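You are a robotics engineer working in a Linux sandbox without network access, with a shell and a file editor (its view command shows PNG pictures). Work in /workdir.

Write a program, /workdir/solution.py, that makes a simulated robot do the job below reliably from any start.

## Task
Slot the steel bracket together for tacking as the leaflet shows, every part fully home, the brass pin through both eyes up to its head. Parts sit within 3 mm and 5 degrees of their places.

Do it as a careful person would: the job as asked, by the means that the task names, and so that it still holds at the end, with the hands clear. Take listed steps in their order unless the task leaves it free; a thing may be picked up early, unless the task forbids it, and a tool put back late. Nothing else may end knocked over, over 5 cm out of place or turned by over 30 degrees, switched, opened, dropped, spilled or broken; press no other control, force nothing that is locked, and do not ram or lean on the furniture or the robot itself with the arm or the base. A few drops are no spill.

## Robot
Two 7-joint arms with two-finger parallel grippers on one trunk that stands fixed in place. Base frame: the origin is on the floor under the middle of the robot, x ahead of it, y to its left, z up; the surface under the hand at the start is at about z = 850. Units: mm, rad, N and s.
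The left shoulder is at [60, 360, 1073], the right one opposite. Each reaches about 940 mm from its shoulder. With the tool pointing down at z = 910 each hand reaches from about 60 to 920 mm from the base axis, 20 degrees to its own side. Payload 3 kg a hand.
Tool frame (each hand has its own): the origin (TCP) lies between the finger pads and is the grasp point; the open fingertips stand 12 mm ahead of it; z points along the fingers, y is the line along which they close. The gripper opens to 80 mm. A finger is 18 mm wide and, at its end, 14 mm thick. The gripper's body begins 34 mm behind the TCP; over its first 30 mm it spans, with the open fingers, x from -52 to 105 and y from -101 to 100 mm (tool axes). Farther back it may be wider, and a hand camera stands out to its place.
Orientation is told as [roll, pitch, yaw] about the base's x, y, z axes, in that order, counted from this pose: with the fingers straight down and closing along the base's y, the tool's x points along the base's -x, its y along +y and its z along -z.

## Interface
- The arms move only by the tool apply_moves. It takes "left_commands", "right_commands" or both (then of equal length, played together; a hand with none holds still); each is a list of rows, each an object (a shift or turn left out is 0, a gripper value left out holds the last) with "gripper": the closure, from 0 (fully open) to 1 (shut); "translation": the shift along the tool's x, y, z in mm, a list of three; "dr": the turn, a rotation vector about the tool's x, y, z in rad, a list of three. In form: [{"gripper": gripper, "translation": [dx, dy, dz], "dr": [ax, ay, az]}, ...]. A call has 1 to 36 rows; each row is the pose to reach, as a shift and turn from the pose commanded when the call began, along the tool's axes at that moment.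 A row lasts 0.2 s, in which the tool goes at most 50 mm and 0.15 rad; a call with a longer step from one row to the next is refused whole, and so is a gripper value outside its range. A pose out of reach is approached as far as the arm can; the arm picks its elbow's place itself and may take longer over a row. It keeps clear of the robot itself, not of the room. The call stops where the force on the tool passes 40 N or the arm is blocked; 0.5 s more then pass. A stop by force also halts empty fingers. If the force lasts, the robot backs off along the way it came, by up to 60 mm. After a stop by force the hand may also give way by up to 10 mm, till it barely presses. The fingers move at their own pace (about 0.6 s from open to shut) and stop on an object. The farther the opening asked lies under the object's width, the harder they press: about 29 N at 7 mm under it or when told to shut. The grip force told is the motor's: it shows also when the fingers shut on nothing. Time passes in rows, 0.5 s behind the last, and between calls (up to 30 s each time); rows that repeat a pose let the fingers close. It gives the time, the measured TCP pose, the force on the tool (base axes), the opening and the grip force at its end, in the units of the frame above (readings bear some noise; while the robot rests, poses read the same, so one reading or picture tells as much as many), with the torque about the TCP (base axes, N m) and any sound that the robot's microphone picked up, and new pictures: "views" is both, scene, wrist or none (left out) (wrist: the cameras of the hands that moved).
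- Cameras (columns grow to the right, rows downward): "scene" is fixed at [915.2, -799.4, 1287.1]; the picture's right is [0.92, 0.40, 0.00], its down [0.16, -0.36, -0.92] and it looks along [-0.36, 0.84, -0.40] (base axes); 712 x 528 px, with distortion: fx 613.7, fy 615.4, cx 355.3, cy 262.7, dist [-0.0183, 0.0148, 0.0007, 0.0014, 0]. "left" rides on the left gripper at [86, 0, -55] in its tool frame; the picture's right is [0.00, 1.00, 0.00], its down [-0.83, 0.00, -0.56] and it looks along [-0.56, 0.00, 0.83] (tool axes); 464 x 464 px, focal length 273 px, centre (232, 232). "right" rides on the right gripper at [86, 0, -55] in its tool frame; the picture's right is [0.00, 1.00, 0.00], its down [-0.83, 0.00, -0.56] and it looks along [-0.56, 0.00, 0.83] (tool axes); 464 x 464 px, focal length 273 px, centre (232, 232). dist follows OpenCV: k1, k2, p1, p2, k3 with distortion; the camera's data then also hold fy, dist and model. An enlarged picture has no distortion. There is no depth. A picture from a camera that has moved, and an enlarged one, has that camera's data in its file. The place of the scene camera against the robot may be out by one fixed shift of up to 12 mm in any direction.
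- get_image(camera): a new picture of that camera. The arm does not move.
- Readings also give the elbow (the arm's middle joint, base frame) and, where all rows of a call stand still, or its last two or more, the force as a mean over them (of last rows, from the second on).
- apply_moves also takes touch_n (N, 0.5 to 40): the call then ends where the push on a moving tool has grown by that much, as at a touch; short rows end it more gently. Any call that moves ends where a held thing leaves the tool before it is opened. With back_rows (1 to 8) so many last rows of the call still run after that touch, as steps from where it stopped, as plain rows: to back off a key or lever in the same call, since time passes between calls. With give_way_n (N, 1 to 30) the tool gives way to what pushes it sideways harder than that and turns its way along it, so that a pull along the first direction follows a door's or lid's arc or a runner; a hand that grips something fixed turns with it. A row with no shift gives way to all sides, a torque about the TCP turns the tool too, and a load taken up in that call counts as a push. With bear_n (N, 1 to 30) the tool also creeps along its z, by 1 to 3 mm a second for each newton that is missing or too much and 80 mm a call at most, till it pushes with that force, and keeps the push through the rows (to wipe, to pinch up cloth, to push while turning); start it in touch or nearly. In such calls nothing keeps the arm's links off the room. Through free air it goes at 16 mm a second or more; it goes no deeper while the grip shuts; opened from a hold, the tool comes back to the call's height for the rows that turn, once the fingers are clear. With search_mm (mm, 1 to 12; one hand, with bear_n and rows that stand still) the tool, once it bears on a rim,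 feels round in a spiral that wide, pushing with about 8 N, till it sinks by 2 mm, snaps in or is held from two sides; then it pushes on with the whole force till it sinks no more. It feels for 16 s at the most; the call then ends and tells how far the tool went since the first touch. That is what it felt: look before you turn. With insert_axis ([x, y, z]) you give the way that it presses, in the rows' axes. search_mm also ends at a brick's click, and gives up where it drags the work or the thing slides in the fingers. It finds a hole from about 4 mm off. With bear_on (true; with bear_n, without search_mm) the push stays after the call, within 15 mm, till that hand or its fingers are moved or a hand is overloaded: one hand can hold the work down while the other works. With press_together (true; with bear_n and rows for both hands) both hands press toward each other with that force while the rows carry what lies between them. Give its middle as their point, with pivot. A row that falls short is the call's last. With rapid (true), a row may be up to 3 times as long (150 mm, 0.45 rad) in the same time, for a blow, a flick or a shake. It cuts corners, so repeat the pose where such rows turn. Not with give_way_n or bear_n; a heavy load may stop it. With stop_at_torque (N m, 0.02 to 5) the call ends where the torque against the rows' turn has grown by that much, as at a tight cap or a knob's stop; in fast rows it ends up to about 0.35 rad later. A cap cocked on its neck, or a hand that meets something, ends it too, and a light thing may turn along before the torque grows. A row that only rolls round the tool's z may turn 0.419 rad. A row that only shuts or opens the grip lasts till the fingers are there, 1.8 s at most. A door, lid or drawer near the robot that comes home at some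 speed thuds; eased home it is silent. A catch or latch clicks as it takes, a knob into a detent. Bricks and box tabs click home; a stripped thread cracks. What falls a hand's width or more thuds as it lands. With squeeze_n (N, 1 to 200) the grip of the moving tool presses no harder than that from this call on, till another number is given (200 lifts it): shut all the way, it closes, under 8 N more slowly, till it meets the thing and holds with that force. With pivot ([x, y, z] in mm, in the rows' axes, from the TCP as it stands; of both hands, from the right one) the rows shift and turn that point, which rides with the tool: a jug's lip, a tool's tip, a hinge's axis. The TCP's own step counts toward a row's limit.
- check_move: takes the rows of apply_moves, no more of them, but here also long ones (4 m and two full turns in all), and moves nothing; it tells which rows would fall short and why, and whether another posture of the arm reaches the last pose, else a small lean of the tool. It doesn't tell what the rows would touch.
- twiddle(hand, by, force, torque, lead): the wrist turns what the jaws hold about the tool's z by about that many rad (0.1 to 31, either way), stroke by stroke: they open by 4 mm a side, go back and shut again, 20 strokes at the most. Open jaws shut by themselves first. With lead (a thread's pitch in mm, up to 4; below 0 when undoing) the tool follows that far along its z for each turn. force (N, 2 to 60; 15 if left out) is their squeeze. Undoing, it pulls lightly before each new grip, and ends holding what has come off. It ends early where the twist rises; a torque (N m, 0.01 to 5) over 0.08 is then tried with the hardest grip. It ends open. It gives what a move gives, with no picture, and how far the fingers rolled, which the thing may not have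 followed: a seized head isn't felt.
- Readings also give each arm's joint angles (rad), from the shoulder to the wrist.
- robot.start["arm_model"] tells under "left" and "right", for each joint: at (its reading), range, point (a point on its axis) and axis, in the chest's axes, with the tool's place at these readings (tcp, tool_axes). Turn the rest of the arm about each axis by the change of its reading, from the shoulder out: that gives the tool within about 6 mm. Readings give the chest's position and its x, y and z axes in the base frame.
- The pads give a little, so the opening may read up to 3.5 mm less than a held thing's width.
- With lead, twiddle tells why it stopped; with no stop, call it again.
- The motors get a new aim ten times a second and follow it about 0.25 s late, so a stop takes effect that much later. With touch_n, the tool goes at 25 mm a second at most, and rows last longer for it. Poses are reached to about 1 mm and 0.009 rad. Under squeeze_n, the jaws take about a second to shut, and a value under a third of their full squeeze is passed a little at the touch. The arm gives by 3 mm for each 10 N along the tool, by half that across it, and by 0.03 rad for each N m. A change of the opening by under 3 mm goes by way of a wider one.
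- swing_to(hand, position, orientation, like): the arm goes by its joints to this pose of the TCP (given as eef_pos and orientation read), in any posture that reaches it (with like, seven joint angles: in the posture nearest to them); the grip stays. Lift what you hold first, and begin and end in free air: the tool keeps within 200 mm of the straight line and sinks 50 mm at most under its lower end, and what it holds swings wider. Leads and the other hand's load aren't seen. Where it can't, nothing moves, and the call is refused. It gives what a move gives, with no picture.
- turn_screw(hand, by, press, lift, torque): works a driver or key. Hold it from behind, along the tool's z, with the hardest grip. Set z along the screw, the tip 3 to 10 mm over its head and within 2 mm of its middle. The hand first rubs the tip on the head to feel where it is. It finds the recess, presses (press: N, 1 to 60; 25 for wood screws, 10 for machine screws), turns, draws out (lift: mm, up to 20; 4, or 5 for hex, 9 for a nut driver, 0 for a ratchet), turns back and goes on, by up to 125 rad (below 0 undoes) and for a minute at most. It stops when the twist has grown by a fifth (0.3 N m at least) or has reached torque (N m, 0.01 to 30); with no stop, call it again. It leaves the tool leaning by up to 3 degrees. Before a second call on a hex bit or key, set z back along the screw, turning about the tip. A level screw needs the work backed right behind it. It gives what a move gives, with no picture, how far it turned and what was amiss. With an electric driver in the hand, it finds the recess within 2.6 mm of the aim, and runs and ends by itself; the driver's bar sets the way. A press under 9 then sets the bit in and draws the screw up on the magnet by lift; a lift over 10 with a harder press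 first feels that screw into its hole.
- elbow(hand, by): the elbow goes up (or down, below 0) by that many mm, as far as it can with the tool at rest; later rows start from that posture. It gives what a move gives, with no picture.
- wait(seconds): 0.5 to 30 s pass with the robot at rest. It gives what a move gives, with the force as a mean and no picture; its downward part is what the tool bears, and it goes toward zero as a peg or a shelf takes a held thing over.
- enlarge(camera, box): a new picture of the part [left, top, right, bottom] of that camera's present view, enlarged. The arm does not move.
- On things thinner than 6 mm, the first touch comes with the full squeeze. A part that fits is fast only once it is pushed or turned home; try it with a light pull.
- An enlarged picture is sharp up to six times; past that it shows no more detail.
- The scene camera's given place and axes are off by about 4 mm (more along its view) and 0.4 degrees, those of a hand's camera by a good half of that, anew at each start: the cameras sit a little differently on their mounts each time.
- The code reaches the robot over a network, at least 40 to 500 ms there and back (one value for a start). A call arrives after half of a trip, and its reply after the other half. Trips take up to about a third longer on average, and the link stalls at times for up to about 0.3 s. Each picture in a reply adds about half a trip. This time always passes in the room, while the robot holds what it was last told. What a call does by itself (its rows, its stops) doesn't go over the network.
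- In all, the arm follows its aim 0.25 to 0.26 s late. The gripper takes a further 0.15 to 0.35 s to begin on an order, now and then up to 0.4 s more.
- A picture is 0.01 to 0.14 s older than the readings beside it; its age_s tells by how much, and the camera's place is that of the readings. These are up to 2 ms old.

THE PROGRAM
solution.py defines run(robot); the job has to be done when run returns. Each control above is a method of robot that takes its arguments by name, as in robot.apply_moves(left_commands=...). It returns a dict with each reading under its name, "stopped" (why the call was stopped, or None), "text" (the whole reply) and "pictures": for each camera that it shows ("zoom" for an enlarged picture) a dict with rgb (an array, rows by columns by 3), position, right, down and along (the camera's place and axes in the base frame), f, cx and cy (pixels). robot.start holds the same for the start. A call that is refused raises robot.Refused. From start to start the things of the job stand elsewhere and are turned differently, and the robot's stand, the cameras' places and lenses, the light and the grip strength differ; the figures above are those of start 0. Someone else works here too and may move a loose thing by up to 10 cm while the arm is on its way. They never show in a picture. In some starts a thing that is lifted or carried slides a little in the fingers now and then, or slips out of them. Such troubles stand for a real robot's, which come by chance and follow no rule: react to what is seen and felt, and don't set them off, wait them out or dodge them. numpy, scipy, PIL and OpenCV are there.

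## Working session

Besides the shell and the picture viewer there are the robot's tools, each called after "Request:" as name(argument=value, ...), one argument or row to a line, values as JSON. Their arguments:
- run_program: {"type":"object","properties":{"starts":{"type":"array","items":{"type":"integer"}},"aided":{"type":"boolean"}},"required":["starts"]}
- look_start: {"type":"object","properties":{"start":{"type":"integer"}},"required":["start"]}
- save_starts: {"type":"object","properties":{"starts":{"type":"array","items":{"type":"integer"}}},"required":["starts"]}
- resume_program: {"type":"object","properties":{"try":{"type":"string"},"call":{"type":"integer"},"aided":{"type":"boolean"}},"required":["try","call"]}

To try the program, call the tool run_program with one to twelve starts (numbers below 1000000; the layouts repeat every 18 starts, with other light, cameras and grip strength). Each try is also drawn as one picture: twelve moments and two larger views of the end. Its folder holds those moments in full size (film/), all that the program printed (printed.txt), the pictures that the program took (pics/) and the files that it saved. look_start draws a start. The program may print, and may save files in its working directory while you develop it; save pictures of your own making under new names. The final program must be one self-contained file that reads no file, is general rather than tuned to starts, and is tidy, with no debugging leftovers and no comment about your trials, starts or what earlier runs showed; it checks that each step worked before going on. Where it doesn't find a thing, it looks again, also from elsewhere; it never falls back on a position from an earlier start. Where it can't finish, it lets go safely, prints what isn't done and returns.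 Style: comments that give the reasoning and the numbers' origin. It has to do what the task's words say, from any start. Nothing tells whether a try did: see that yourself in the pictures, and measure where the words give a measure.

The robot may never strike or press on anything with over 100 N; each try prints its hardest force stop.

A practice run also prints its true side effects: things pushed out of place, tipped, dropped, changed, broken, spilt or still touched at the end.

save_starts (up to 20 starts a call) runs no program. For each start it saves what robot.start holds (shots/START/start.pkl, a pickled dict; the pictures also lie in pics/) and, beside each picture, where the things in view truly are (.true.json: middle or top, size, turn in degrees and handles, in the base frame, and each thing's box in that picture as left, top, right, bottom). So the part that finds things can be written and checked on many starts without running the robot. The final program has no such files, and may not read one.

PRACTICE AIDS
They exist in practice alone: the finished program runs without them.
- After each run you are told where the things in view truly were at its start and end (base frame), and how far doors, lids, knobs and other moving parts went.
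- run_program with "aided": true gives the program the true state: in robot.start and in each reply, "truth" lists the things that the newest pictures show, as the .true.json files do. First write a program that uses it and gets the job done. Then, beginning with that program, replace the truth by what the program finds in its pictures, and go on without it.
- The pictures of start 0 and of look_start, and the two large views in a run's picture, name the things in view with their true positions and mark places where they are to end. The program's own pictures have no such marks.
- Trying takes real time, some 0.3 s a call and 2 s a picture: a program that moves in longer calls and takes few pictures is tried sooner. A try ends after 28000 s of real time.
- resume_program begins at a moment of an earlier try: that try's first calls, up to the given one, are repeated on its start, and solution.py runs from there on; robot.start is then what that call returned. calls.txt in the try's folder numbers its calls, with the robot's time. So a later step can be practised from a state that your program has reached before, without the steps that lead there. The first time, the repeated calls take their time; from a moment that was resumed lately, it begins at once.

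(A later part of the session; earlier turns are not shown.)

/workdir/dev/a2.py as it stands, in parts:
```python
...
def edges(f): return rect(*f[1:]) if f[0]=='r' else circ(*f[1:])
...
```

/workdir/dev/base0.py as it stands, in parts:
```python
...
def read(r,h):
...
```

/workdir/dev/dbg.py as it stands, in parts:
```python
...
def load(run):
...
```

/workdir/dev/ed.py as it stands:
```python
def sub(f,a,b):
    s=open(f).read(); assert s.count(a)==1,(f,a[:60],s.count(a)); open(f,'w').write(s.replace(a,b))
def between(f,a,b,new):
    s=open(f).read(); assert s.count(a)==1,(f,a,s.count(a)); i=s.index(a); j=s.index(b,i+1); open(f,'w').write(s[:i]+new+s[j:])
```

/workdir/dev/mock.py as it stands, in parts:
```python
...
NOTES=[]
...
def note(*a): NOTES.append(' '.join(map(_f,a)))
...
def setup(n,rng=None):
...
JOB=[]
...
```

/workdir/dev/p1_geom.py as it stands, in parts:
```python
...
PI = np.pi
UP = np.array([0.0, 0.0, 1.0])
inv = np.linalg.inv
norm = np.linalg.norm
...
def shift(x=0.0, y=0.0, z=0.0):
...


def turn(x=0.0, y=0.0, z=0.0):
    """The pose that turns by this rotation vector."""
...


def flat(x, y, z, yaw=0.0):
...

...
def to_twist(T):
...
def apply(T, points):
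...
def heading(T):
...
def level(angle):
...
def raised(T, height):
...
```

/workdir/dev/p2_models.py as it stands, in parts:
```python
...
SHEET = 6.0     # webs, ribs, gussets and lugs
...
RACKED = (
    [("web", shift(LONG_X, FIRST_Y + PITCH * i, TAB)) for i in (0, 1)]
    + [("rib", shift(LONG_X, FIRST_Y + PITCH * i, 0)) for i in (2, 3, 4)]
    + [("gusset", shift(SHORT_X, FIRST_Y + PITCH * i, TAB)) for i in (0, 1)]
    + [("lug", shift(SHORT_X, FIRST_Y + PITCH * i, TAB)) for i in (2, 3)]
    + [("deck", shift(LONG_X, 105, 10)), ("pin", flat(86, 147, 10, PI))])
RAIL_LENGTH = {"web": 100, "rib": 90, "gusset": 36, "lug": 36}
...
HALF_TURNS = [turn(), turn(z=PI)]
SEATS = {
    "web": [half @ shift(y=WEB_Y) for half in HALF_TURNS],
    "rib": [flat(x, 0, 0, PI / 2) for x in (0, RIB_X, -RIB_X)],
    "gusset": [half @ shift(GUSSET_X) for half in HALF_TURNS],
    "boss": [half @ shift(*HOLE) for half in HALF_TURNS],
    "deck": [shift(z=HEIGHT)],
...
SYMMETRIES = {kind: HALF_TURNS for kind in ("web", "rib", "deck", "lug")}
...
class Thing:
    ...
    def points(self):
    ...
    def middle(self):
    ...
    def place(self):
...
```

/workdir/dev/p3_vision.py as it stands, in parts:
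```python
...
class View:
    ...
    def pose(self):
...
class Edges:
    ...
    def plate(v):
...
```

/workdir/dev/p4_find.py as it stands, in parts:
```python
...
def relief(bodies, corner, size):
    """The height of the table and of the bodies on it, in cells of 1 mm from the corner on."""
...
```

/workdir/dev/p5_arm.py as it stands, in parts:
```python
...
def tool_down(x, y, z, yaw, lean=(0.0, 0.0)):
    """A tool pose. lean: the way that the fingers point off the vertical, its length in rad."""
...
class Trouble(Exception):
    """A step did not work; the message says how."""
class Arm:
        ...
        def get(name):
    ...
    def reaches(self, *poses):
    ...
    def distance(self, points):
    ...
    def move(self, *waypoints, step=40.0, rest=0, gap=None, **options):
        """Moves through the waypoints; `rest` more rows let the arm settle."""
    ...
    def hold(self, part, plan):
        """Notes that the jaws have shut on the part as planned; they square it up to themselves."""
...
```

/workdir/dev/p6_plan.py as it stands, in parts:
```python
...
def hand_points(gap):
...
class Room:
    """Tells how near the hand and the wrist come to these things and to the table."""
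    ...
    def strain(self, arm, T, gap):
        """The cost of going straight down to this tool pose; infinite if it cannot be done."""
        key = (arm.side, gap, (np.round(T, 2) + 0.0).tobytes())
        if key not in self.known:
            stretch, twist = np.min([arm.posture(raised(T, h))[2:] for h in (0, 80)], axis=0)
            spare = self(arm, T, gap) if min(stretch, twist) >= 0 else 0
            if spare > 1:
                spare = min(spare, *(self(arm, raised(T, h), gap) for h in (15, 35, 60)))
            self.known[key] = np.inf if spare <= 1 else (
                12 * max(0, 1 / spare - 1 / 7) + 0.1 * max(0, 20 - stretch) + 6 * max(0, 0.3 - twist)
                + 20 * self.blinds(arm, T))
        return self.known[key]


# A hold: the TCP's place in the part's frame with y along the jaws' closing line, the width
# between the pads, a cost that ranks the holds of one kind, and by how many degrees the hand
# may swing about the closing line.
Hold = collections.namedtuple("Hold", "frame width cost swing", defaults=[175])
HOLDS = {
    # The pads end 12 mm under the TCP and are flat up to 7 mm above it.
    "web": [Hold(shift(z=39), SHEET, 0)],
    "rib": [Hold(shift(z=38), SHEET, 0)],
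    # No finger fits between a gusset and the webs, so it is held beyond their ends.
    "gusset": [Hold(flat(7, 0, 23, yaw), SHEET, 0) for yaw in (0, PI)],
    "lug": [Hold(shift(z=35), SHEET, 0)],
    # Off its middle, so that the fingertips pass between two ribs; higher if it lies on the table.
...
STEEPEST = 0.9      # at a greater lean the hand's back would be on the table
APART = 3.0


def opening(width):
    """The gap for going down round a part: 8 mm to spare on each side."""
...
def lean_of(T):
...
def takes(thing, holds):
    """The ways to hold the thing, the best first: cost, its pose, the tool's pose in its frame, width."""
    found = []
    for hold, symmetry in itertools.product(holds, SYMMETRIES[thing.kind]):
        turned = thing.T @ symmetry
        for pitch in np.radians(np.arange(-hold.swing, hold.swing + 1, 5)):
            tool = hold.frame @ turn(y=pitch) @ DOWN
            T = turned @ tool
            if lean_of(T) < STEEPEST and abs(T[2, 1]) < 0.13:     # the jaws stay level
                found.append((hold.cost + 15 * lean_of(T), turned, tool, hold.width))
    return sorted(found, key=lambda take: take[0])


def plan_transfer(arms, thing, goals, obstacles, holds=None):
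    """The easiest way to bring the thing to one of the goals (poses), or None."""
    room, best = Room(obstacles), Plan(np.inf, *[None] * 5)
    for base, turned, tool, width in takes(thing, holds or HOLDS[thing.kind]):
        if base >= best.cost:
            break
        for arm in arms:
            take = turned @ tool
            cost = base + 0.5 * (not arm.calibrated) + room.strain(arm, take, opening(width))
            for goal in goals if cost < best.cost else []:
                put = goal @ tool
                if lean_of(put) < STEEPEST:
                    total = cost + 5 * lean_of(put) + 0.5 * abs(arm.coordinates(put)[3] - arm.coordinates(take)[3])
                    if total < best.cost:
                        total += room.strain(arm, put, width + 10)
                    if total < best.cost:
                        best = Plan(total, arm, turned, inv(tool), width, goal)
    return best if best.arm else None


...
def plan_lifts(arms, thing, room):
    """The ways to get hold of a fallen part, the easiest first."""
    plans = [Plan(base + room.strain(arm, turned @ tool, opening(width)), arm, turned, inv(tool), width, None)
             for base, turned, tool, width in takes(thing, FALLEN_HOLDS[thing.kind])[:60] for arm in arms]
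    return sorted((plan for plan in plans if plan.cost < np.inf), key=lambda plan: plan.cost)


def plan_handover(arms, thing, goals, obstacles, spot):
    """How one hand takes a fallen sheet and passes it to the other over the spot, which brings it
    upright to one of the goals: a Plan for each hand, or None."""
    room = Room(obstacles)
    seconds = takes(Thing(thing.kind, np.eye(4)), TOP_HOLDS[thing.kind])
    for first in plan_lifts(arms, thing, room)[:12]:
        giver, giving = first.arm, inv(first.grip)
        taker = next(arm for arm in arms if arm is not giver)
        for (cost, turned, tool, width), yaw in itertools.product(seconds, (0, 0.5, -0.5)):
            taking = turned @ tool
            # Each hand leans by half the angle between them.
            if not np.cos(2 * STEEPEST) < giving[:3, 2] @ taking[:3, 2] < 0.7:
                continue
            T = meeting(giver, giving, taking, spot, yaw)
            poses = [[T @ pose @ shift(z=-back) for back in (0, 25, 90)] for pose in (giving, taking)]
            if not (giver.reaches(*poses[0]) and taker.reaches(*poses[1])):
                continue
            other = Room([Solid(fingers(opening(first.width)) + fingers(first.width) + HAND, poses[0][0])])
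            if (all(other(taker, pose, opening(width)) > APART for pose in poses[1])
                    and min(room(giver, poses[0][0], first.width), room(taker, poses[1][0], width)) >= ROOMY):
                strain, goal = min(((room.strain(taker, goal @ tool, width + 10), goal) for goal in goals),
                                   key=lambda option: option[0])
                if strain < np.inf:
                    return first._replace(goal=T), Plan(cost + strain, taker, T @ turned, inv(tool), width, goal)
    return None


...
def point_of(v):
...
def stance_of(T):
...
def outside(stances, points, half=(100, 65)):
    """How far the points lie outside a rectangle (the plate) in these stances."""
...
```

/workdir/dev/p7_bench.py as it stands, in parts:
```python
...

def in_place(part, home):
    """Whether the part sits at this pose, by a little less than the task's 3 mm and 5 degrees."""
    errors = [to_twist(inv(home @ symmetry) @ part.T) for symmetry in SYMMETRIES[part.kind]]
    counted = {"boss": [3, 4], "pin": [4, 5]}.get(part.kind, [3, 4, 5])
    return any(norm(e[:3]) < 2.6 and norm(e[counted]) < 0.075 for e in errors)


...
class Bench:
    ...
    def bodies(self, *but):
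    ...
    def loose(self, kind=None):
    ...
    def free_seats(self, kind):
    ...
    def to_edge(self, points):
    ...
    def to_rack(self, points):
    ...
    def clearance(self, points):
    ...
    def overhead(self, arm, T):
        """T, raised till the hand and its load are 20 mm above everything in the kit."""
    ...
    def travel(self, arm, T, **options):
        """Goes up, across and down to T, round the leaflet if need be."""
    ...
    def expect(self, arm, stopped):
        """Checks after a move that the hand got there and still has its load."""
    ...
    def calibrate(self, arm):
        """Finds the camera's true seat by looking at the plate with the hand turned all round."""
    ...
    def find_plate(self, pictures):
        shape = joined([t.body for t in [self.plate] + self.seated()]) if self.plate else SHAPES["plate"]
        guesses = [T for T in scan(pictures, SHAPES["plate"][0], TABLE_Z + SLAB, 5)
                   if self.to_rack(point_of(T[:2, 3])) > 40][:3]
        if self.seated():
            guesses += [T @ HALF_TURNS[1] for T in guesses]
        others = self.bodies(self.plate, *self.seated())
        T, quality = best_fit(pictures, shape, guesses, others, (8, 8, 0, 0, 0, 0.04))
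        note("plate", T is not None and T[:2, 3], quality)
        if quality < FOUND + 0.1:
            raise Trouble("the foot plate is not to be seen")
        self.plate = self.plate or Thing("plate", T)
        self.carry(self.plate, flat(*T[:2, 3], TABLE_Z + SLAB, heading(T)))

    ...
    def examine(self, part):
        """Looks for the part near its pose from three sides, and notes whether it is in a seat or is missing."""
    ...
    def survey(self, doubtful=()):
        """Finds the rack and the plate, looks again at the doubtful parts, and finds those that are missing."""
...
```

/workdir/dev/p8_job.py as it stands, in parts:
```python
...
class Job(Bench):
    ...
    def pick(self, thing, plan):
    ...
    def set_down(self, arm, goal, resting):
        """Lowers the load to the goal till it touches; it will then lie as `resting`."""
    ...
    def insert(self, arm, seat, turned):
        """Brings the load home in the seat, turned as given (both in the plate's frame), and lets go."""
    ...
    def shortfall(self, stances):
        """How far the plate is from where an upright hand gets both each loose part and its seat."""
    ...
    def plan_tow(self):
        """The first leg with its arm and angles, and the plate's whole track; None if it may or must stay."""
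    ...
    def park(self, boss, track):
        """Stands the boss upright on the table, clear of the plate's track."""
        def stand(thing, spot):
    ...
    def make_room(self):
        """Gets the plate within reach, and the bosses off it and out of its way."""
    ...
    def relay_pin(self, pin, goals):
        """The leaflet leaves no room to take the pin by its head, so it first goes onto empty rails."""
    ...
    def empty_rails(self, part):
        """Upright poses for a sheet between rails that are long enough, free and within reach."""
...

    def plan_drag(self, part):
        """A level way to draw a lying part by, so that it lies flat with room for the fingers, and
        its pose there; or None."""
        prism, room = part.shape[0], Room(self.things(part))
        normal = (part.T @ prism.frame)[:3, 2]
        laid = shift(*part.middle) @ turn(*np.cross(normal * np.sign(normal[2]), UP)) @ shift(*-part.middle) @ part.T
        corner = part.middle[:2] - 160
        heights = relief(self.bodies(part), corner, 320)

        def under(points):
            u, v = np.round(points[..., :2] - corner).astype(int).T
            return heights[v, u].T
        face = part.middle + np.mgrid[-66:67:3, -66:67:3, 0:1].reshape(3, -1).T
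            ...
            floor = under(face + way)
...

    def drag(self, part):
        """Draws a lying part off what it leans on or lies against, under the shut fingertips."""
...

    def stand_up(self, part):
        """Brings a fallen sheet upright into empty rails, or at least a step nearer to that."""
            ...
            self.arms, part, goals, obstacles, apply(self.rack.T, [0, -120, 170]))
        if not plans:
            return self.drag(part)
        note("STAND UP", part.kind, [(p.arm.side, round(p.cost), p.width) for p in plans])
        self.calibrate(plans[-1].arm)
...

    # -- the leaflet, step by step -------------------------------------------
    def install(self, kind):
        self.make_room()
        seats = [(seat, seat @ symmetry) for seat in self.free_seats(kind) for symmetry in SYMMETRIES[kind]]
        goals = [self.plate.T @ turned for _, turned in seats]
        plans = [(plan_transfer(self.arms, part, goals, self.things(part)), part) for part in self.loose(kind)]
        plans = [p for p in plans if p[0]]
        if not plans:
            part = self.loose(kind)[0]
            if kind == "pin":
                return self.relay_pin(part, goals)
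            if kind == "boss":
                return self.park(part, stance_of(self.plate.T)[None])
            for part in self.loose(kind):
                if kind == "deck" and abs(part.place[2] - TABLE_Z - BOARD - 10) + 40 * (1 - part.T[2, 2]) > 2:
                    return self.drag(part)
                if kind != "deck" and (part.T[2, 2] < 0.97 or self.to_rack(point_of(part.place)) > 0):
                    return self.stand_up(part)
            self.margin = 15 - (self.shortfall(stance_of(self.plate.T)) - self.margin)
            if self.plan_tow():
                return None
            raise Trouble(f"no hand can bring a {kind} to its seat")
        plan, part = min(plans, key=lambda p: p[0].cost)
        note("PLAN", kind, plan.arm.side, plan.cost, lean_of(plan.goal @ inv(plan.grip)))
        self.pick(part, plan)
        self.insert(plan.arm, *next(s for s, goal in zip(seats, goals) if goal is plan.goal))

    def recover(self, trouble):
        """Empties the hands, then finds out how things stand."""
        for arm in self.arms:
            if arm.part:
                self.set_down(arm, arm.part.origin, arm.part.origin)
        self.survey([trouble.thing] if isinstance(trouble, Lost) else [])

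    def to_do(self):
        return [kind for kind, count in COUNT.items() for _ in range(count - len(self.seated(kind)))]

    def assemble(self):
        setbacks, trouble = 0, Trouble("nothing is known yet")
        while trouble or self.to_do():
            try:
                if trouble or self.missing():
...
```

View /workdir/pics/v.png

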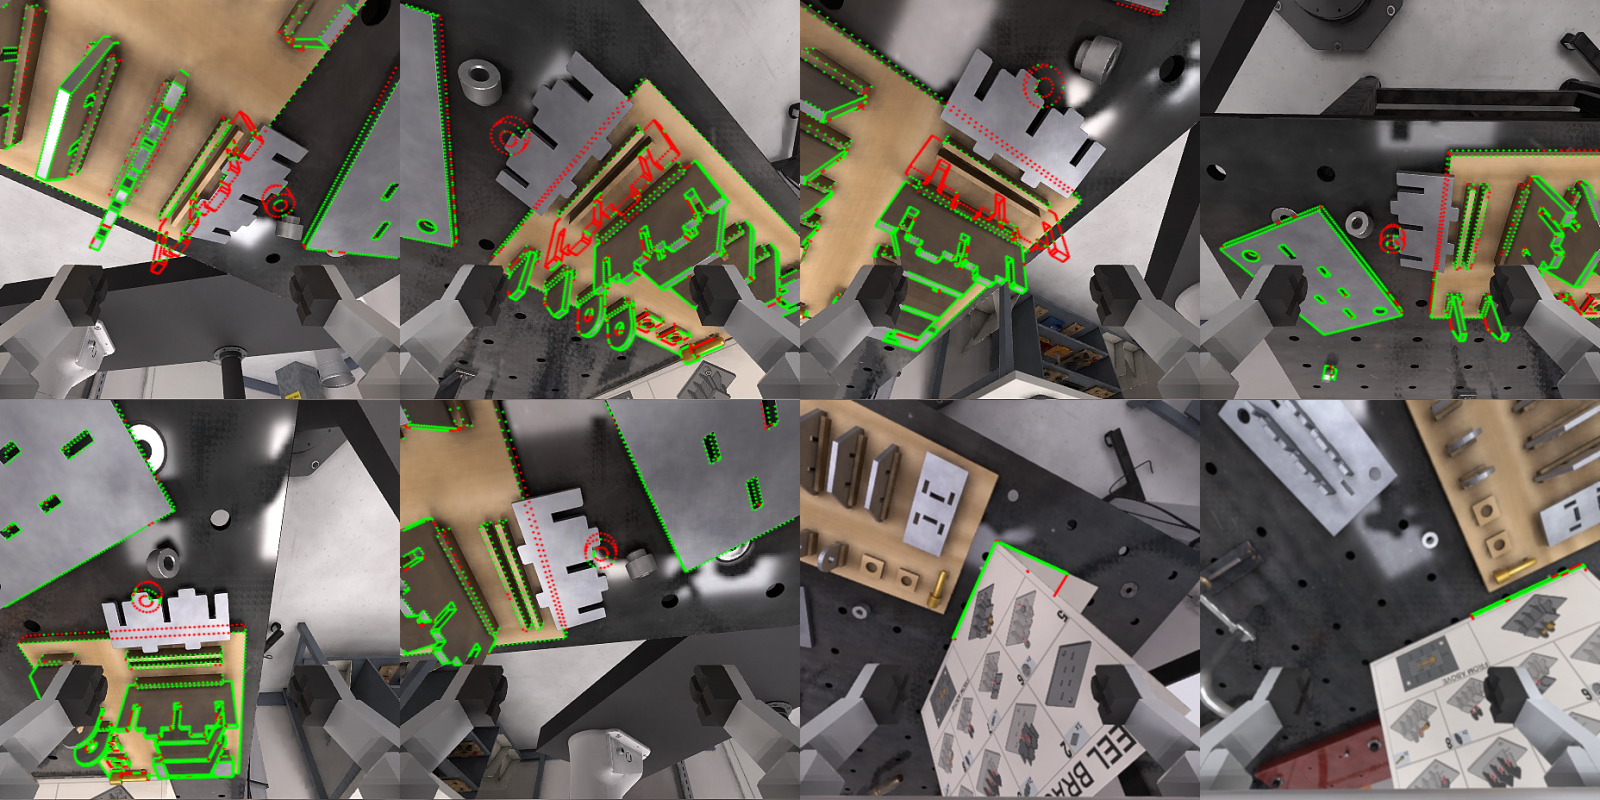

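```bash
cd /workdir/dev; mkdir -p bak22 && cp p*.py bak22/; cat > e1.py <<'E'
from ed import *
# ---- planning: closing sweep, tilted jaws
sub('p6_plan.py','''        return self.known[key]

''','''        return self.known[key]

    def taking(self, arm, T, width):
        """The cost of taking a part of this width at the tool pose: the jaws must also be free to shut."""
        cost = self.strain(arm, T, opening(width))
        return cost if cost < np.inf and self(arm, T, width) > 1 else np.inf

''')
sub('p6_plan.py','''            if lean_of(T) < STEEPEST and abs(T[2, 1]) < 0.13:     # the jaws stay level
                found.append((hold.cost + 15 * lean_of(T), turned, tool, hold.width))''',
'''            # The hand comes straight down, so the jaws' line may slope only as far as their spare room allows.
            if lean_of(T) < STEEPEST and abs(T[2, 1]) < (0.13 if thing.kind in ("boss", "pin") else 0.45):
                found.append((hold.cost + 15 * lean_of(T), turned, tool, hold.width))''')
sub('p6_plan.py','room.strain(arm, take, opening(width))','room.taking(arm, take, width)')
sub('p6_plan.py','room.strain(arm, turned @ tool, opening(width))','room.taking(arm, turned @ tool, width)')
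sub('p6_plan.py','APART = 3.0\n','APART = 3.0         # the least room between the two hands when they pass a part\n')
# ---- pushing
between('p8_job.py','    def plan_drag(self, part):','    def stand_up(self, part):','''    def slides(self, part):
        """Level ways along which a fallen part can slide, each with its pose at the end; the shortest first."""
        prism = part.shape[0]
        normal = (part.T @ prism.frame)[:3, 2]
        laid = shift(*part.middle) @ turn(*np.cross(normal * np.sign(normal[2]), UP)) @ shift(*-part.middle) @ part.T
        corner = part.middle[:2] - 180
        heights = relief(self.bodies(part), corner, 360)

        def under(points):
            u, v = np.round(points[..., :2] - corner).astype(int).T
            return heights[v, u].T
        face = part.middle + np.mgrid[-66:67:3, -66:67:3, 0:1].reshape(3, -1).T
        face = face[prism.distance(laid, face, 1) < 0]
        rim, outward = apply(part.T, prism.edges[:, :3]), prism.edges[:, 9:12] @ part.T[:3, :3].T
        for length, k in itertools.product((14, 22, 32, 46, 70, 96), range(24)):
            way = length * level(heading(self.rack.T) + k * PI / 12)
            # No edge that goes ahead may run into anything, and its middle has to end up supported.
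            ahead = rim[outward @ way > 0.2 * length]
            path = ahead + np.linspace(3 / length, 1, length // 2)[:, None, None] * way
            floor = under(face + way)
            borne = cv2.convexHull((face[floor > floor.max() - 1, :2] - part.middle[:2]).astype(np.float32))
            if ((under(path) < np.maximum(ahead[:, 2], under(ahead)) + 2.5).all()
                    and self.to_edge(point_of(part.middle + way)) > 40
                    and cv2.pointPolygonTest(borne, (0, 0), True) > 4):
                yield way, shift(*way[:2], floor.max() + prism.half[2] - part.middle[2]) @ laid

    def plan_push(self, part):
        """The arm, the shut hand's first pose, the way and the part's last pose for a push after which
        the fingers have room to take it. Failing that, the first push that can be made at all, or None."""
        room, with_part, fallback = Room(self.things(part)), Room(self.things()), None
        for way, goal in self.slides(part):
            options = [(with_part.strain(arm, T, 0) + 10 * lean_of(T), arm, T)
                       for T in pushing_poses(part, unit(way)) for arm in self.arms]
            for cost, arm, T in sorted(options, key=lambda option: option[0]):
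                poses = [shift(*s * way) @ T for s in np.linspace(0.2, 1, 5)]
                if cost < np.inf and arm.reaches(*poses) and all(room(arm, pose, 0) > 1 for pose in poses):
                    if plan_lifts(self.arms, Thing(part.kind, shift(*-6 * unit(way)) @ goal), room):
                        return arm, T, way, goal
                    fallback = fallback or (arm, T, way, goal)
                    break
        return fallback

    def push(self, part):
        """Slides a fallen part off what it leans on or lies against."""
        plan = self.plan_push(part)
        if plan is None:
            raise Trouble(f"no hand gets at a fallen {part.kind}")
        arm, T, way, goal = plan
        note("PUSH", part.kind, arm.side, way, lean_of(T))
        self.calibrate(arm)
        self.travel(arm, self.overhead(arm, T), gap=0, rest=2)
        self.expect(arm, arm.move(raised(T, 12), T, step=5, touch_n=4, rest=2))
        # A sheet slides under 3 N, the rack under some 20.
        arm.move(shift(*way) @ T, step=4, touch_n=10, rest=2)
        gone = (arm.pose[:3, 3] - T[:3, 3]) @ unit(way) / norm(way)
        note("pushed", gone, arm.force)
        part.T = goal if gone > 0.5 else part.T
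        back = shift(*-3 * unit(way)) @ arm.aim
        self.expect(arm, arm.move(back, self.overhead(arm, raised(back, 30)), step=15))
        self.examine(part)

''')
sub('p8_job.py','''        if not plans:
            return self.drag(part)
''','''        if not plans:
            return self.push(part)
''')
sub('p6_plan.py','''def plan_handover(''','''def pushing_poses(part, ahead):
    """Poses of the shut hand just behind a lying part and square to its edge, from which a push
    in this direction passes through the part's middle, so that it slides without turning."""
    prism = part.shape[0]
    normal = (part.T @ prism.frame)[:3, 2]
    rim, outward = apply(part.T, prism.edges[:, :3]) - part.middle, prism.edges[:, 9:12] @ part.T[:3, :3].T
    rim -= np.outer(rim @ normal, normal)
    # The fingertips hold without slipping up to 0.6 rad off the edge's normal.
    facing = np.flatnonzero((outward @ ahead < -np.cos(0.6)) & (np.abs(np.cross(rim, ahead)[:, 2]) < 7))
    if not len(facing):
        return
    k = facing[np.argmin(rim[facing] @ ahead)]
    back = unit(outward[k] * [1, 1, 0])
    contact = part.middle + ahead * (rim[k] @ back) / (ahead @ back) + rim[k, 2] * UP
    for quarter, lean in itertools.product(range(4), (0, 0.3, -0.3)):
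        R = tool_down(0, 0, 0, np.arctan2(back[1], back[0]) + quarter * PI / 2, lean * back)
        tips = apply(R, hand_points(0))
        lowest = tips[:, 2].min()
        front = (tips[tips[:, 2] < lowest + 8] @ back).min()
        # They reach down to 1.5 mm above a sheet's underside, or farther where it overhangs.
        for depth in (1.5, 5):
            yield shift(*contact + (3 - front) * back - (lowest + depth) * UP) @ R


def plan_handover(''')
# ---- the order of things
between('p8_job.py','    def install(self, kind):','    def to_do(self):','''    def install(self, kind):
        """Puts in one part of this kind, or does what has to come before that."""
        # What has fallen on to the plate would be in the way of the others.
        parts = [part for part in self.loose(kind) if kind != "boss"
                 and outside(stance_of(self.plate.T), point_of(part.points.T)).min() < 10]
        if not parts:
            self.make_room()
            parts = self.loose(kind)
        seats = [(seat, seat @ symmetry) for seat in self.free_seats(kind) for symmetry in SYMMETRIES[kind]]
        goals = [self.plate.T @ turned for _, turned in seats]
        plans = [(plan_transfer(self.arms, part, goals, self.things(part)), part) for part in parts]
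        plans = [(plan, part) for plan, part in plans if plan]
        if not plans:
            return self.prepare(parts, goals)
        plan, part = min(plans, key=lambda option: option[0].cost)
        note("PLAN", kind, plan.arm.side, plan.cost, lean_of(plan.goal @ inv(plan.grip)))
        self.pick(part, plan)
        return self.insert(plan.arm, *next(seat for seat, goal in zip(seats, goals) if goal is plan.goal))

    def prepare(self, parts, goals):
        """None of these parts can go straight to a goal, so one of them or the plate is moved first."""
        kind = parts[0].kind
        if kind == "pin":
            return self.relay_pin(parts[0], goals)
        if kind == "boss":
            return self.park(parts[0], stance_of(self.plate.T)[None])
        for part in parts + self.loose():
            racked = any(in_place(part, self.rack.T @ shift(*slot[:2, 3], part.place[2] - self.rack.place[2]), 15, 0.2)
                         for _, slot in RACKED)
            if not racked and part.kind in RAIL_LENGTH:
                return self.stand_up(part)
            if not racked and part.kind == "deck":
                return self.push(part)
        self.margin = 15 - (self.shortfall(stance_of(self.plate.T)) - self.margin)
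        if not self.plan_tow():
            raise Trouble(f"no hand can bring a {kind} to its seat")
        return None

    def recover(self, trouble):
        """Empties the hands, then finds out how things stand."""
        for arm in self.arms:
            if arm.part:
                self.set_down(arm, arm.part.origin, arm.part.origin)
        doubtful = [trouble.thing] if isinstance(trouble, Lost) else []
        # A sheet that falls over sweeps a boss along.
        self.survey([boss for part in doubtful if part.kind in RAIL_LENGTH for boss in self.loose("boss")
                     if norm(boss.place - part.place) < 100] + doubtful)

''')
sub('p7_bench.py','''def in_place(part, home):
    """Whether the part sits at this pose, by a little less than the task's 3 mm and 5 degrees."""
    errors = [to_twist(inv(home @ symmetry) @ part.T) for symmetry in SYMMETRIES[part.kind]]
    counted = {"boss": [3, 4], "pin": [4, 5]}.get(part.kind, [3, 4, 5])
    return any(norm(e[:3]) < 2.6 and norm(e[counted]) < 0.075 for e in errors)''',
'''def in_place(part, home, distance=2.6, angle=0.075):
    """Whether the part sits at this pose; as a rule by a little less than the task's 3 mm and 5 degrees."""
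    halves = HALF_TURNS if angle > 0.1 else SYMMETRIES[part.kind]
    errors = [to_twist(inv(home @ symmetry) @ part.T) for symmetry in halves]
    counted = {"boss": [3, 4], "pin": [4, 5]}.get(part.kind, [3, 4, 5])
    return any(norm(e[:3]) < distance and norm(e[counted]) < angle for e in errors)''')
sub('p7_bench.py','''                   if self.to_rack(point_of(T[:2, 3])) > 40][:3]''','''                   if self.clearance(point_of(T[:2, 3])) > 30][:3] + [t.T for t in [self.plate] if t]''')
E
python3 e1.py; cat > h2.py <<'E'
from mock import *
import re,gc
job=setup(4); JOB[:]=[job]
for a in job.arms: a.calibrated=True
Job.hand_over=lambda s,a,b:None; Job.pick=lambda *a:None; Job.set_down=lambda *a:None; job.want=1; job.examine=lambda p:None
try: S=pickle.load(open('states.pkl','rb'))
except Exception:
    S=[]
    for d in sorted(glob.glob('/workdir/runs/02[0-2]_start*')):
        try: N=open(d+'/notes.txt').read()
        except Exception: continue
        idx=[(int(i),k) for i,k in re.findall(r'\[(\d+)\] examined (web|rib|gusset|lug|deck)',N)]
        if not idx or 'start63' in d: continue
        L=pickle.load(open(d+'/log.pkl','rb'))
        for i,k in idx:
            if i+1>=len(L): continue
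            th=L[i+1]['things']; 
            for j,(kk,T,h) in enumerate(th):
                if kk==k and T[2,2]<.95 and not h and all(s[0]!=d or norm(s[2][s[3]][1][:3,3]-T[:3,3])>12 for s in S): S.append((d,i,th,j))
        del L; gc.collect()
    pickle.dump(S,open('states.pkl','wb'))
sel=[int(a) for a in sys.argv[1:]]
for n,(d,i,th,j) in enumerate(S):
    if sel and n not in sel: continue
    things=[Thing(k,T) for k,T,_ in th]; part=things[j]
    job.rack,job.leaflet,job.fixtures,job.plate=things[:4]; job.parts=things[4:]
    if norm(job.plate.place[:2]-[768,105])<10: job.plate.T=flat(605,-323,858,.7)
    for p in job.parts:
        for s in SEATS[p.kind]:
            if in_place(p,job.plate.T@s): p.seat=s
    NOTES.clear(); t0=time.time(); m=apply(inv(job.rack.T),part.middle).round(); tilt=np.degrees(np.arccos(part.T[2,2])); out=[]
    for step in range(3):
        NOTES.clear()
        try: job.stand_up(part)
        except Trouble as e: out.append(str(e)); break
        out+=[x for x in NOTES if x[:4] in('STAN','PUSH')]
        if out[-1].startswith('STAN'): break
    print(n,d[-11:],part.kind,m,'t%.0f'%tilt,out,'%.0fs'%(time.time()-t0),flush=True)
E
timeout 560 python3 h2.py
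```

```text
0 022_start57 rib [-45. -78.  16.] t90 ["STAND UP rib [('right', 13, 50), ('left', 11, 6.0)]"] 4s
1 022_start57 gusset [  81. -125.   23.] t67 ["STAND UP gusset [('left', 10, 40), ('right', 14, 6.0)]"] 1s
2 022_start62 web [ -54. -122.   15.] t90 ["STAND UP web [('right', 14, 50), ('left', 8, 6.0)]"] 2s
3 022_start62 web [ -69. -117.   15.] t90 ["STAND UP web [('right', 17, 65), ('left', 3, 6.0)]"] 1s
4 022_start62 rib [-45.  13.  16.] t90 ["STAND UP rib [('right', 13, 50), ('left', 11, 6.0)]"] 4s
5 022_start62 gusset [  78. -186.   -2.] t107 ["STAND UP gusset [('left', 21, 40), ('right', 2, 6.0)]"] 0s
6 022_start64 rib [-45. -28.  24.] t70 ['no hand gets at a fallen rib'] 3s
7 022_start64 rib [-45.  15.  15.] t90 ["STAND UP rib [('right', 14, 50), ('left', 11, 6.0)]"] 4s
8 022_start64 rib [-9.  3. 15.] t90 ["STAND UP rib [('left', 22, 50), ('right', 11, 6.0)]"] 5s
9 022_start64 rib [-33.  16.  15.] t90 ["STAND UP rib [('right', 14, 50), ('left', 11, 6.0)]"] 4s
10 022_start64 rib [-28. -23.  16.] t90 ['PUSH rib right [-6.5 21.   0. ] 0.00', 'PUSH rib left [12.4 -6.6  0. ] 0.00', 'PUSH rib right [-13.5  44.    0. ] 0.00'] 25s
11 022_start66 web [ -46. -188.   -2.] t104 ['PUSH web left [ 34.  -61.2   0. ] 0.00', 'PUSH web right [ 66.8 -69.    0. ] 0.00', "STAND UP web [('right', 15, 65), ('left', 3, 6.0)]"] 12s
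12 022_start66 web [ -67. -222.   -9.] t90 ["STAND UP web [('left', 15, 50), ('right', 8, 6.0)]"] 2s
13 022_start66 rib [-45.  56.  19.] t82 ['PUSH rib right [-21.3  -5.3   0. ] 0.00', 'PUSH rib right [  9.7 -10.1   0. ] 0.00', 'PUSH rib right [  9.7 -10.1   0. ] 0.30'] 19s
14 022_start66 rib [-51.  11.  15.] t90 ["STAND UP rib [('left', 14, 50), ('right', 14, 6.0)]"] 26s
15 022_start66 gusset [  80. -124.   16.] t90 ["STAND UP gusset [('left', 4, 40), ('right', 2, 6.0)]"] 2s
16 022_start70 web [221. -62.  -1.] t89 ["STAND UP web [('right', 16, 65), ('left', 3, 6.0)]"] 1s
17 022_start70 web [199. -40.  -1.] t90 ["STAND UP web [('right', 15, 65), ('left', 3, 6.0)]"] 1s
18 022_start70 web [219. -39.  -1.] t90 ["STAND UP web [('right', 15, 65), ('left', 3, 6.0)]"] 1s
19 022_start75 web [ -45. -183.    3.] t114 ['PUSH web left [  1.1 -70.    0. ] 0.00', "STAND UP web [('left', 16, 50), ('right', 8, 6.0)]"] 6s
20 022_start75 web [ -49. -225.   -8.] t90 ["STAND UP web [('left', 15, 50), ('right', 8, 6.0)]"] 2s
21 022_start75 rib [-46.  11.  16.] t90 ["STAND UP rib [('left', 13, 50), ('right', 11, 6.0)]"] 5s
22 022_start75 gusset [  81. -185.   -2.] t107 ["STAND UP gusset [('left', 20, 40), ('right', 2, 6.0)]"] 0s
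23 022_start80 web [ -44. -186.   -1.] t104 ['PUSH web right [ 35.  -60.7   0. ] 0.00', 'PUSH web left [ 9.9 -9.9  0. ] 0.00', 'PUSH web left [ 9.9 -9.9  0. ] 0.00'] 19s
24 022_start80 web [ -44. -220.   -9.] t90 ["STAND UP web [('left', 15, 50), ('right', 8, 6.0)]"] 1s
25 022_start80 rib [-46. -78.  16.] t90 ["STAND UP rib [('right', 14, 50), ('left', 11, 6.0)]"] 4s
```

```bash
cd /workdir/dev; python3 - <<'E'
from ed import *
sub('p6_plan.py','''    # The pads end 12 mm under the TCP and are flat up to 7 mm above it.
    "web": [Hold(shift(z=39), SHEET, 0)],
    "rib": [Hold(shift(z=38), SHEET, 0)],''','''    # The pads end 12 mm under the TCP and are flat up to 7 mm above it. The high holds are
    # for when a neighbour has fallen against the part.
    "web": [Hold(shift(z=39), SHEET, 0), Hold(shift(z=50), SHEET, 60, 0)],
    "rib": [Hold(shift(z=38), SHEET, 0), Hold(shift(z=51), SHEET, 60, 0)],''')
sub('p6_plan.py','"lug": [Hold(shift(z=35), SHEET, 0)],','"lug": [Hold(shift(z=35), SHEET, 0), Hold(shift(z=43), SHEET, 60, 0)],')
s=open('h2.py').read()
s=s.replace("        NOTES.clear()\n        try: job.stand_up","        NOTES.clear()\n        if sel: print('   ',apply(inv(job.rack.T),part.middle).round(),part.middle.round(),'goals',len(job.empty_rails(part)),[(p.arm.side[0],round(p.cost),p.width) for p in plan_lifts(job.arms,part,Room(job.things(part)))][:14],[p.kind for p in job.loose(part.kind) if p is not part and plan_transfer(job.arms,p,[job.plate.T@s for s in job.free_seats(p.kind)],job.things(p))])\n        try: job.stand_up")
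open('h2.py','w').write(s)
E
timeout 500 python3 h2.py 6 10 13 23
```

```text
    [-45. -28.  24.] [502.   3. 886.] goals 6 [] []
6 022_start64 rib [-45. -28.  24.] t70 ['no hand gets at a fallen rib'] 5s
    [-28. -23.  16.] [518.  -4. 878.] goals 8 [] []
    [-47. -12.  15.] [511.  17. 877.] goals 8 [] []
    [-33.  -8.  15.] [524.  11. 877.] goals 8 [] []
10 022_start64 rib [-28. -23.  16.] t90 ['PUSH rib right [-6.5 21.   0. ] 0.00', 'PUSH rib left [12.4 -6.6  0. ] 0.00', 'PUSH rib right [-13.5  44.    0. ] 0.00'] 31s
    [-45.  56.  19.] [582.  13. 881.] goals 8 [] ['rib']
    [-56.  37.  15.] [561.   8. 877.] goals 8 [] ['rib']
    [-42.  37.  15.] [571.  -2. 877.] goals 8 [] ['rib']
13 022_start66 rib [-45.  56.  19.] t82 ['PUSH rib right [-21.3  -5.3   0. ] 0.00', 'PUSH rib right [  9.7 -10.1   0. ] 0.00', 'PUSH rib right [  9.7 -10.1   0. ] 0.30'] 21s
    [ -44. -186.   -1.] [ 370. -140.  861.] goals 2 [] ['web']
    [  23. -204.   -9.] [ 405. -200.  853.] goals 2 [] ['web']
    [  37. -204.   -9.] [ 415. -210.  853.] goals 2 [] ['web']
23 022_start80 web [ -44. -186.   -1.] t104 ['PUSH web right [ 35.  -60.7   0. ] 0.00', 'PUSH web left [ 9.9 -9.9  0. ] 0.00', 'PUSH web left [ 9.9 -9.9  0. ] 0.00'] 19s
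```

```bash
cd /workdir/dev; cat > e2.py <<'E'
from ed import *
between('p8_job.py','    def slides(self, part):','    def plan_push(self, part):','''    def slides(self, part):
        """Level ways along which a fallen part can slide, each with its pose at the end. Those that
        leave it the most room come first."""
        prism = part.shape[0]
        normal = (part.T @ prism.frame)[:3, 2]
        laid = shift(*part.middle) @ turn(*np.cross(normal * np.sign(normal[2]), UP)) @ shift(*-part.middle) @ part.T
        corner = part.middle[:2] - 200
        heights = relief(self.bodies(part), corner, 400)

        def under(points, chart=heights):
            u, v = np.round(points[..., :2] - corner).astype(int).T
            return chart[v, u].T
        face = part.middle + np.mgrid[-66:67:3, -66:67:3, 0:1].reshape(3, -1).T
        face = face[prism.distance(laid, face, 1) < 0]
        rim, outward = apply(part.T, prism.edges[:, :3]), prism.edges[:, 9:12] @ part.T[:3, :3].T
        found = []
        for length, k in itertools.product((14, 22, 32, 46, 70, 96), range(24)):
            way = length * level(heading(self.rack.T) + k * PI / 12)
            # No edge that goes ahead may run into anything, and its middle has to end up supported.
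            ahead = rim[outward @ way > 0.2 * length]
            path = ahead + np.linspace(3 / length, 1, length // 2)[:, None, None] * way
            floor = under(face + way)
            borne = cv2.convexHull((face[floor > floor.max() - 1, :2] - part.middle[:2]).astype(np.float32))
            if ((under(path) < np.maximum(ahead[:, 2], under(ahead)) + 2.5).all()
                    and self.to_edge(point_of(part.middle + way)) > 40
                    and cv2.pointPolygonTest(borne, (0, 0), True) > 4):
                free = cv2.distanceTransform((heights < floor.max() + 1).astype(np.uint8), cv2.DIST_L2, 3)
                found.append((0.1 * length - min(under(face + way, free).min(), 30), way,
                              shift(*way[:2], floor.max() + prism.half[2] - part.middle[2]) @ laid))
        return [slide[1:] for slide in sorted(found, key=lambda slide: slide[0])]

''')
sub('p6_plan.py','''    for quarter, lean in itertools.product(range(4), (0, 0.3, -0.3)):
        R = tool_down(0, 0, 0, np.arctan2(back[1], back[0]) + quarter * PI / 2, lean * back)''',
'''    across = np.cross(UP, back)
    for quarter, lean in itertools.product(range(4), (0 * back, 0.3 * back, -0.3 * back, 0.2 * across, -0.2 * across)):
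        R = tool_down(0, 0, 0, np.arctan2(back[1], back[0]) + quarter * PI / 2, lean)''')
sub('p6_plan.py','''        # They reach down to 1.5 mm above a sheet's underside, or farther where it overhangs.
        for depth in (1.5, 5):''','''        # They reach down to 1.8 mm above a sheet's underside, or farther where it overhangs.
        for depth in (1.2, 5):''')
E
python3 e2.py; cat >> h2.py <<'E'
    if sel: print([(p.kind,apply(inv(job.rack.T),p.middle).round().tolist()) for p in job.loose() if p.kind in('rib','web','boss')])
E
timeout 560 python3 h2.py 6 10 11 19 23
```

```text
    [-45. -28.  24.] [502.   3. 886.] goals 6 [] []
6 022_start64 rib [-45. -28.  24.] t70 ['no hand gets at a fallen rib'] 7s
[('rib', [-45.0, -55.0, 25.0]), ('rib', [-45.0, -28.0, 24.0]), ('rib', [-45.0, 35.0, 25.0]), ('boss', [-47.0, 203.0, -1.0]), ('boss', [62.0, -220.0, -2.0])]
    [-28. -23.  16.] [518.  -4. 878.] goals 8 [] []
    [-68.   0.  15.] [504.  40. 877.] goals 8 [] []
    [-64.  14.  15.] [516.  47. 877.] goals 8 [('r', 15, 50), ('r', 15, 50), ('l', 15, 50), ('r', 15, 50), ('l', 15, 50), ('r', 15, 50), ('r', 15, 50), ('l', 15, 50), ('r', 15, 50), ('r', 15, 50), ('r', 15, 50), ('l', 15, 50), ('r', 15, 50), ('l', 15, 50)] []
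10 022_start64 rib [-28. -23.  16.] t90 ['PUSH rib left [-13.5  44.    0. ] 0.20', 'PUSH rib left [11.9  7.4  0. ] 0.00', "STAND UP rib [('right', 15, 50), ('left', 11, 6.0)]"] 19s
[('rib', [-45.0, -55.0, 25.0]), ('rib', [-64.0, 14.0, 15.0]), ('boss', [-47.0, 203.0, -1.0]), ('boss', [62.0, -220.0, -2.0])]
    [ -46. -188.   -2.] [ 406. -156.  860.] goals 2 [] ['web']
    [  47. -213.   -9.] [ 453. -240.  853.] goals 2 [] ['web']
    [ -46. -237.   -9.] [ 371. -191.  853.] goals 2 [('l', 15, 50), ('l', 15, 50), ('l', 15, 50), ('l', 15, 50), ('l', 15, 65), ('l', 15, 65), ('l', 15, 65), ('l', 15, 65), ('l', 15, 65), ('l', 15, 65), ('l', 15, 65), ('l', 15, 65), ('l', 17, 50), ('l', 17, 50)] ['web']
11 022_start66 web [ -46. -188.   -2.] t104 ['PUSH web right [ 46.6 -83.9   0. ] 0.00', 'PUSH web right [-82.3  49.3   0. ] 0.00', "STAND UP web [('left', 15, 50), ('right', 8, 6.0)]"] 13s
[('web', [-46.0, -237.0, -9.0]), ('web', [-45.0, -100.0, 32.0]), ('rib', [-45.0, -55.0, 25.0]), ('rib', [-45.0, -10.0, 25.0]), ('rib', [-45.0, 35.0, 25.0]), ('boss', [107.0, 101.0, 11.0]), ('boss', [182.0, 43.0, -1.0])]
    [ -45. -183.    3.] [ 365. -145.  865.] goals 2 [] ['web']
    [   5. -232.   -9.] [ 366. -215.  853.] goals 2 [('l', 16, 50), ('l', 16, 50), ('l', 16, 50), ('l', 16, 50), ('l', 16, 65), ('l', 16, 65), ('l', 16, 65), ('l', 16, 65), ('l', 16, 65), ('l', 16, 65), ('l', 16, 65), ('l', 16, 65)] ['web']
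19 022_start75 web [ -45. -183.    3.] t114 ['PUSH web left [  1.1 -70.    0. ] 0.00', "STAND UP web [('left', 16, 50), ('right', 8, 6.0)]"] 5s
[('web', [5.0, -232.0, -9.0]), ('web', [-45.0, -100.0, 32.0]), ('rib', [-45.0, -55.0, 25.0]), ('rib', [-45.0, -10.0, 25.0]), ('rib', [-45.0, 35.0, 25.0]), ('boss', [180.0, 77.0, -1.0]), ('boss', [248.0, 25.0, -2.0])]
    [ -44. -186.   -1.] [ 370. -140.  861.] goals 2 [] ['web']
    [  49. -211.   -9.] [ 418. -223.  853.] goals 2 [] ['web']
    [  27. -217.   -9.] [ 399. -212.  853.] goals 2 [] ['web']
23 022_start80 web [ -44. -186.   -1.] t104 ['PUSH web right [ 47.9 -83.2   0. ] 0.00', 'PUSH web left [-19.  11.   0.] 0.20', 'PUSH web right [-60.6  35.    0. ] 0.00'] 20s
[('web', [-40.0, -235.0, -9.0]), ('web', [-45.0, -100.0, 32.0]), ('rib', [-45.0, -55.0, 25.0]), ('rib', [-45.0, -10.0, 25.0]), ('rib', [-45.0, 35.0, 25.0]), ('boss', [170.0, 37.0, -1.0]), ('boss', [146.0, -193.0, -1.0])]
```

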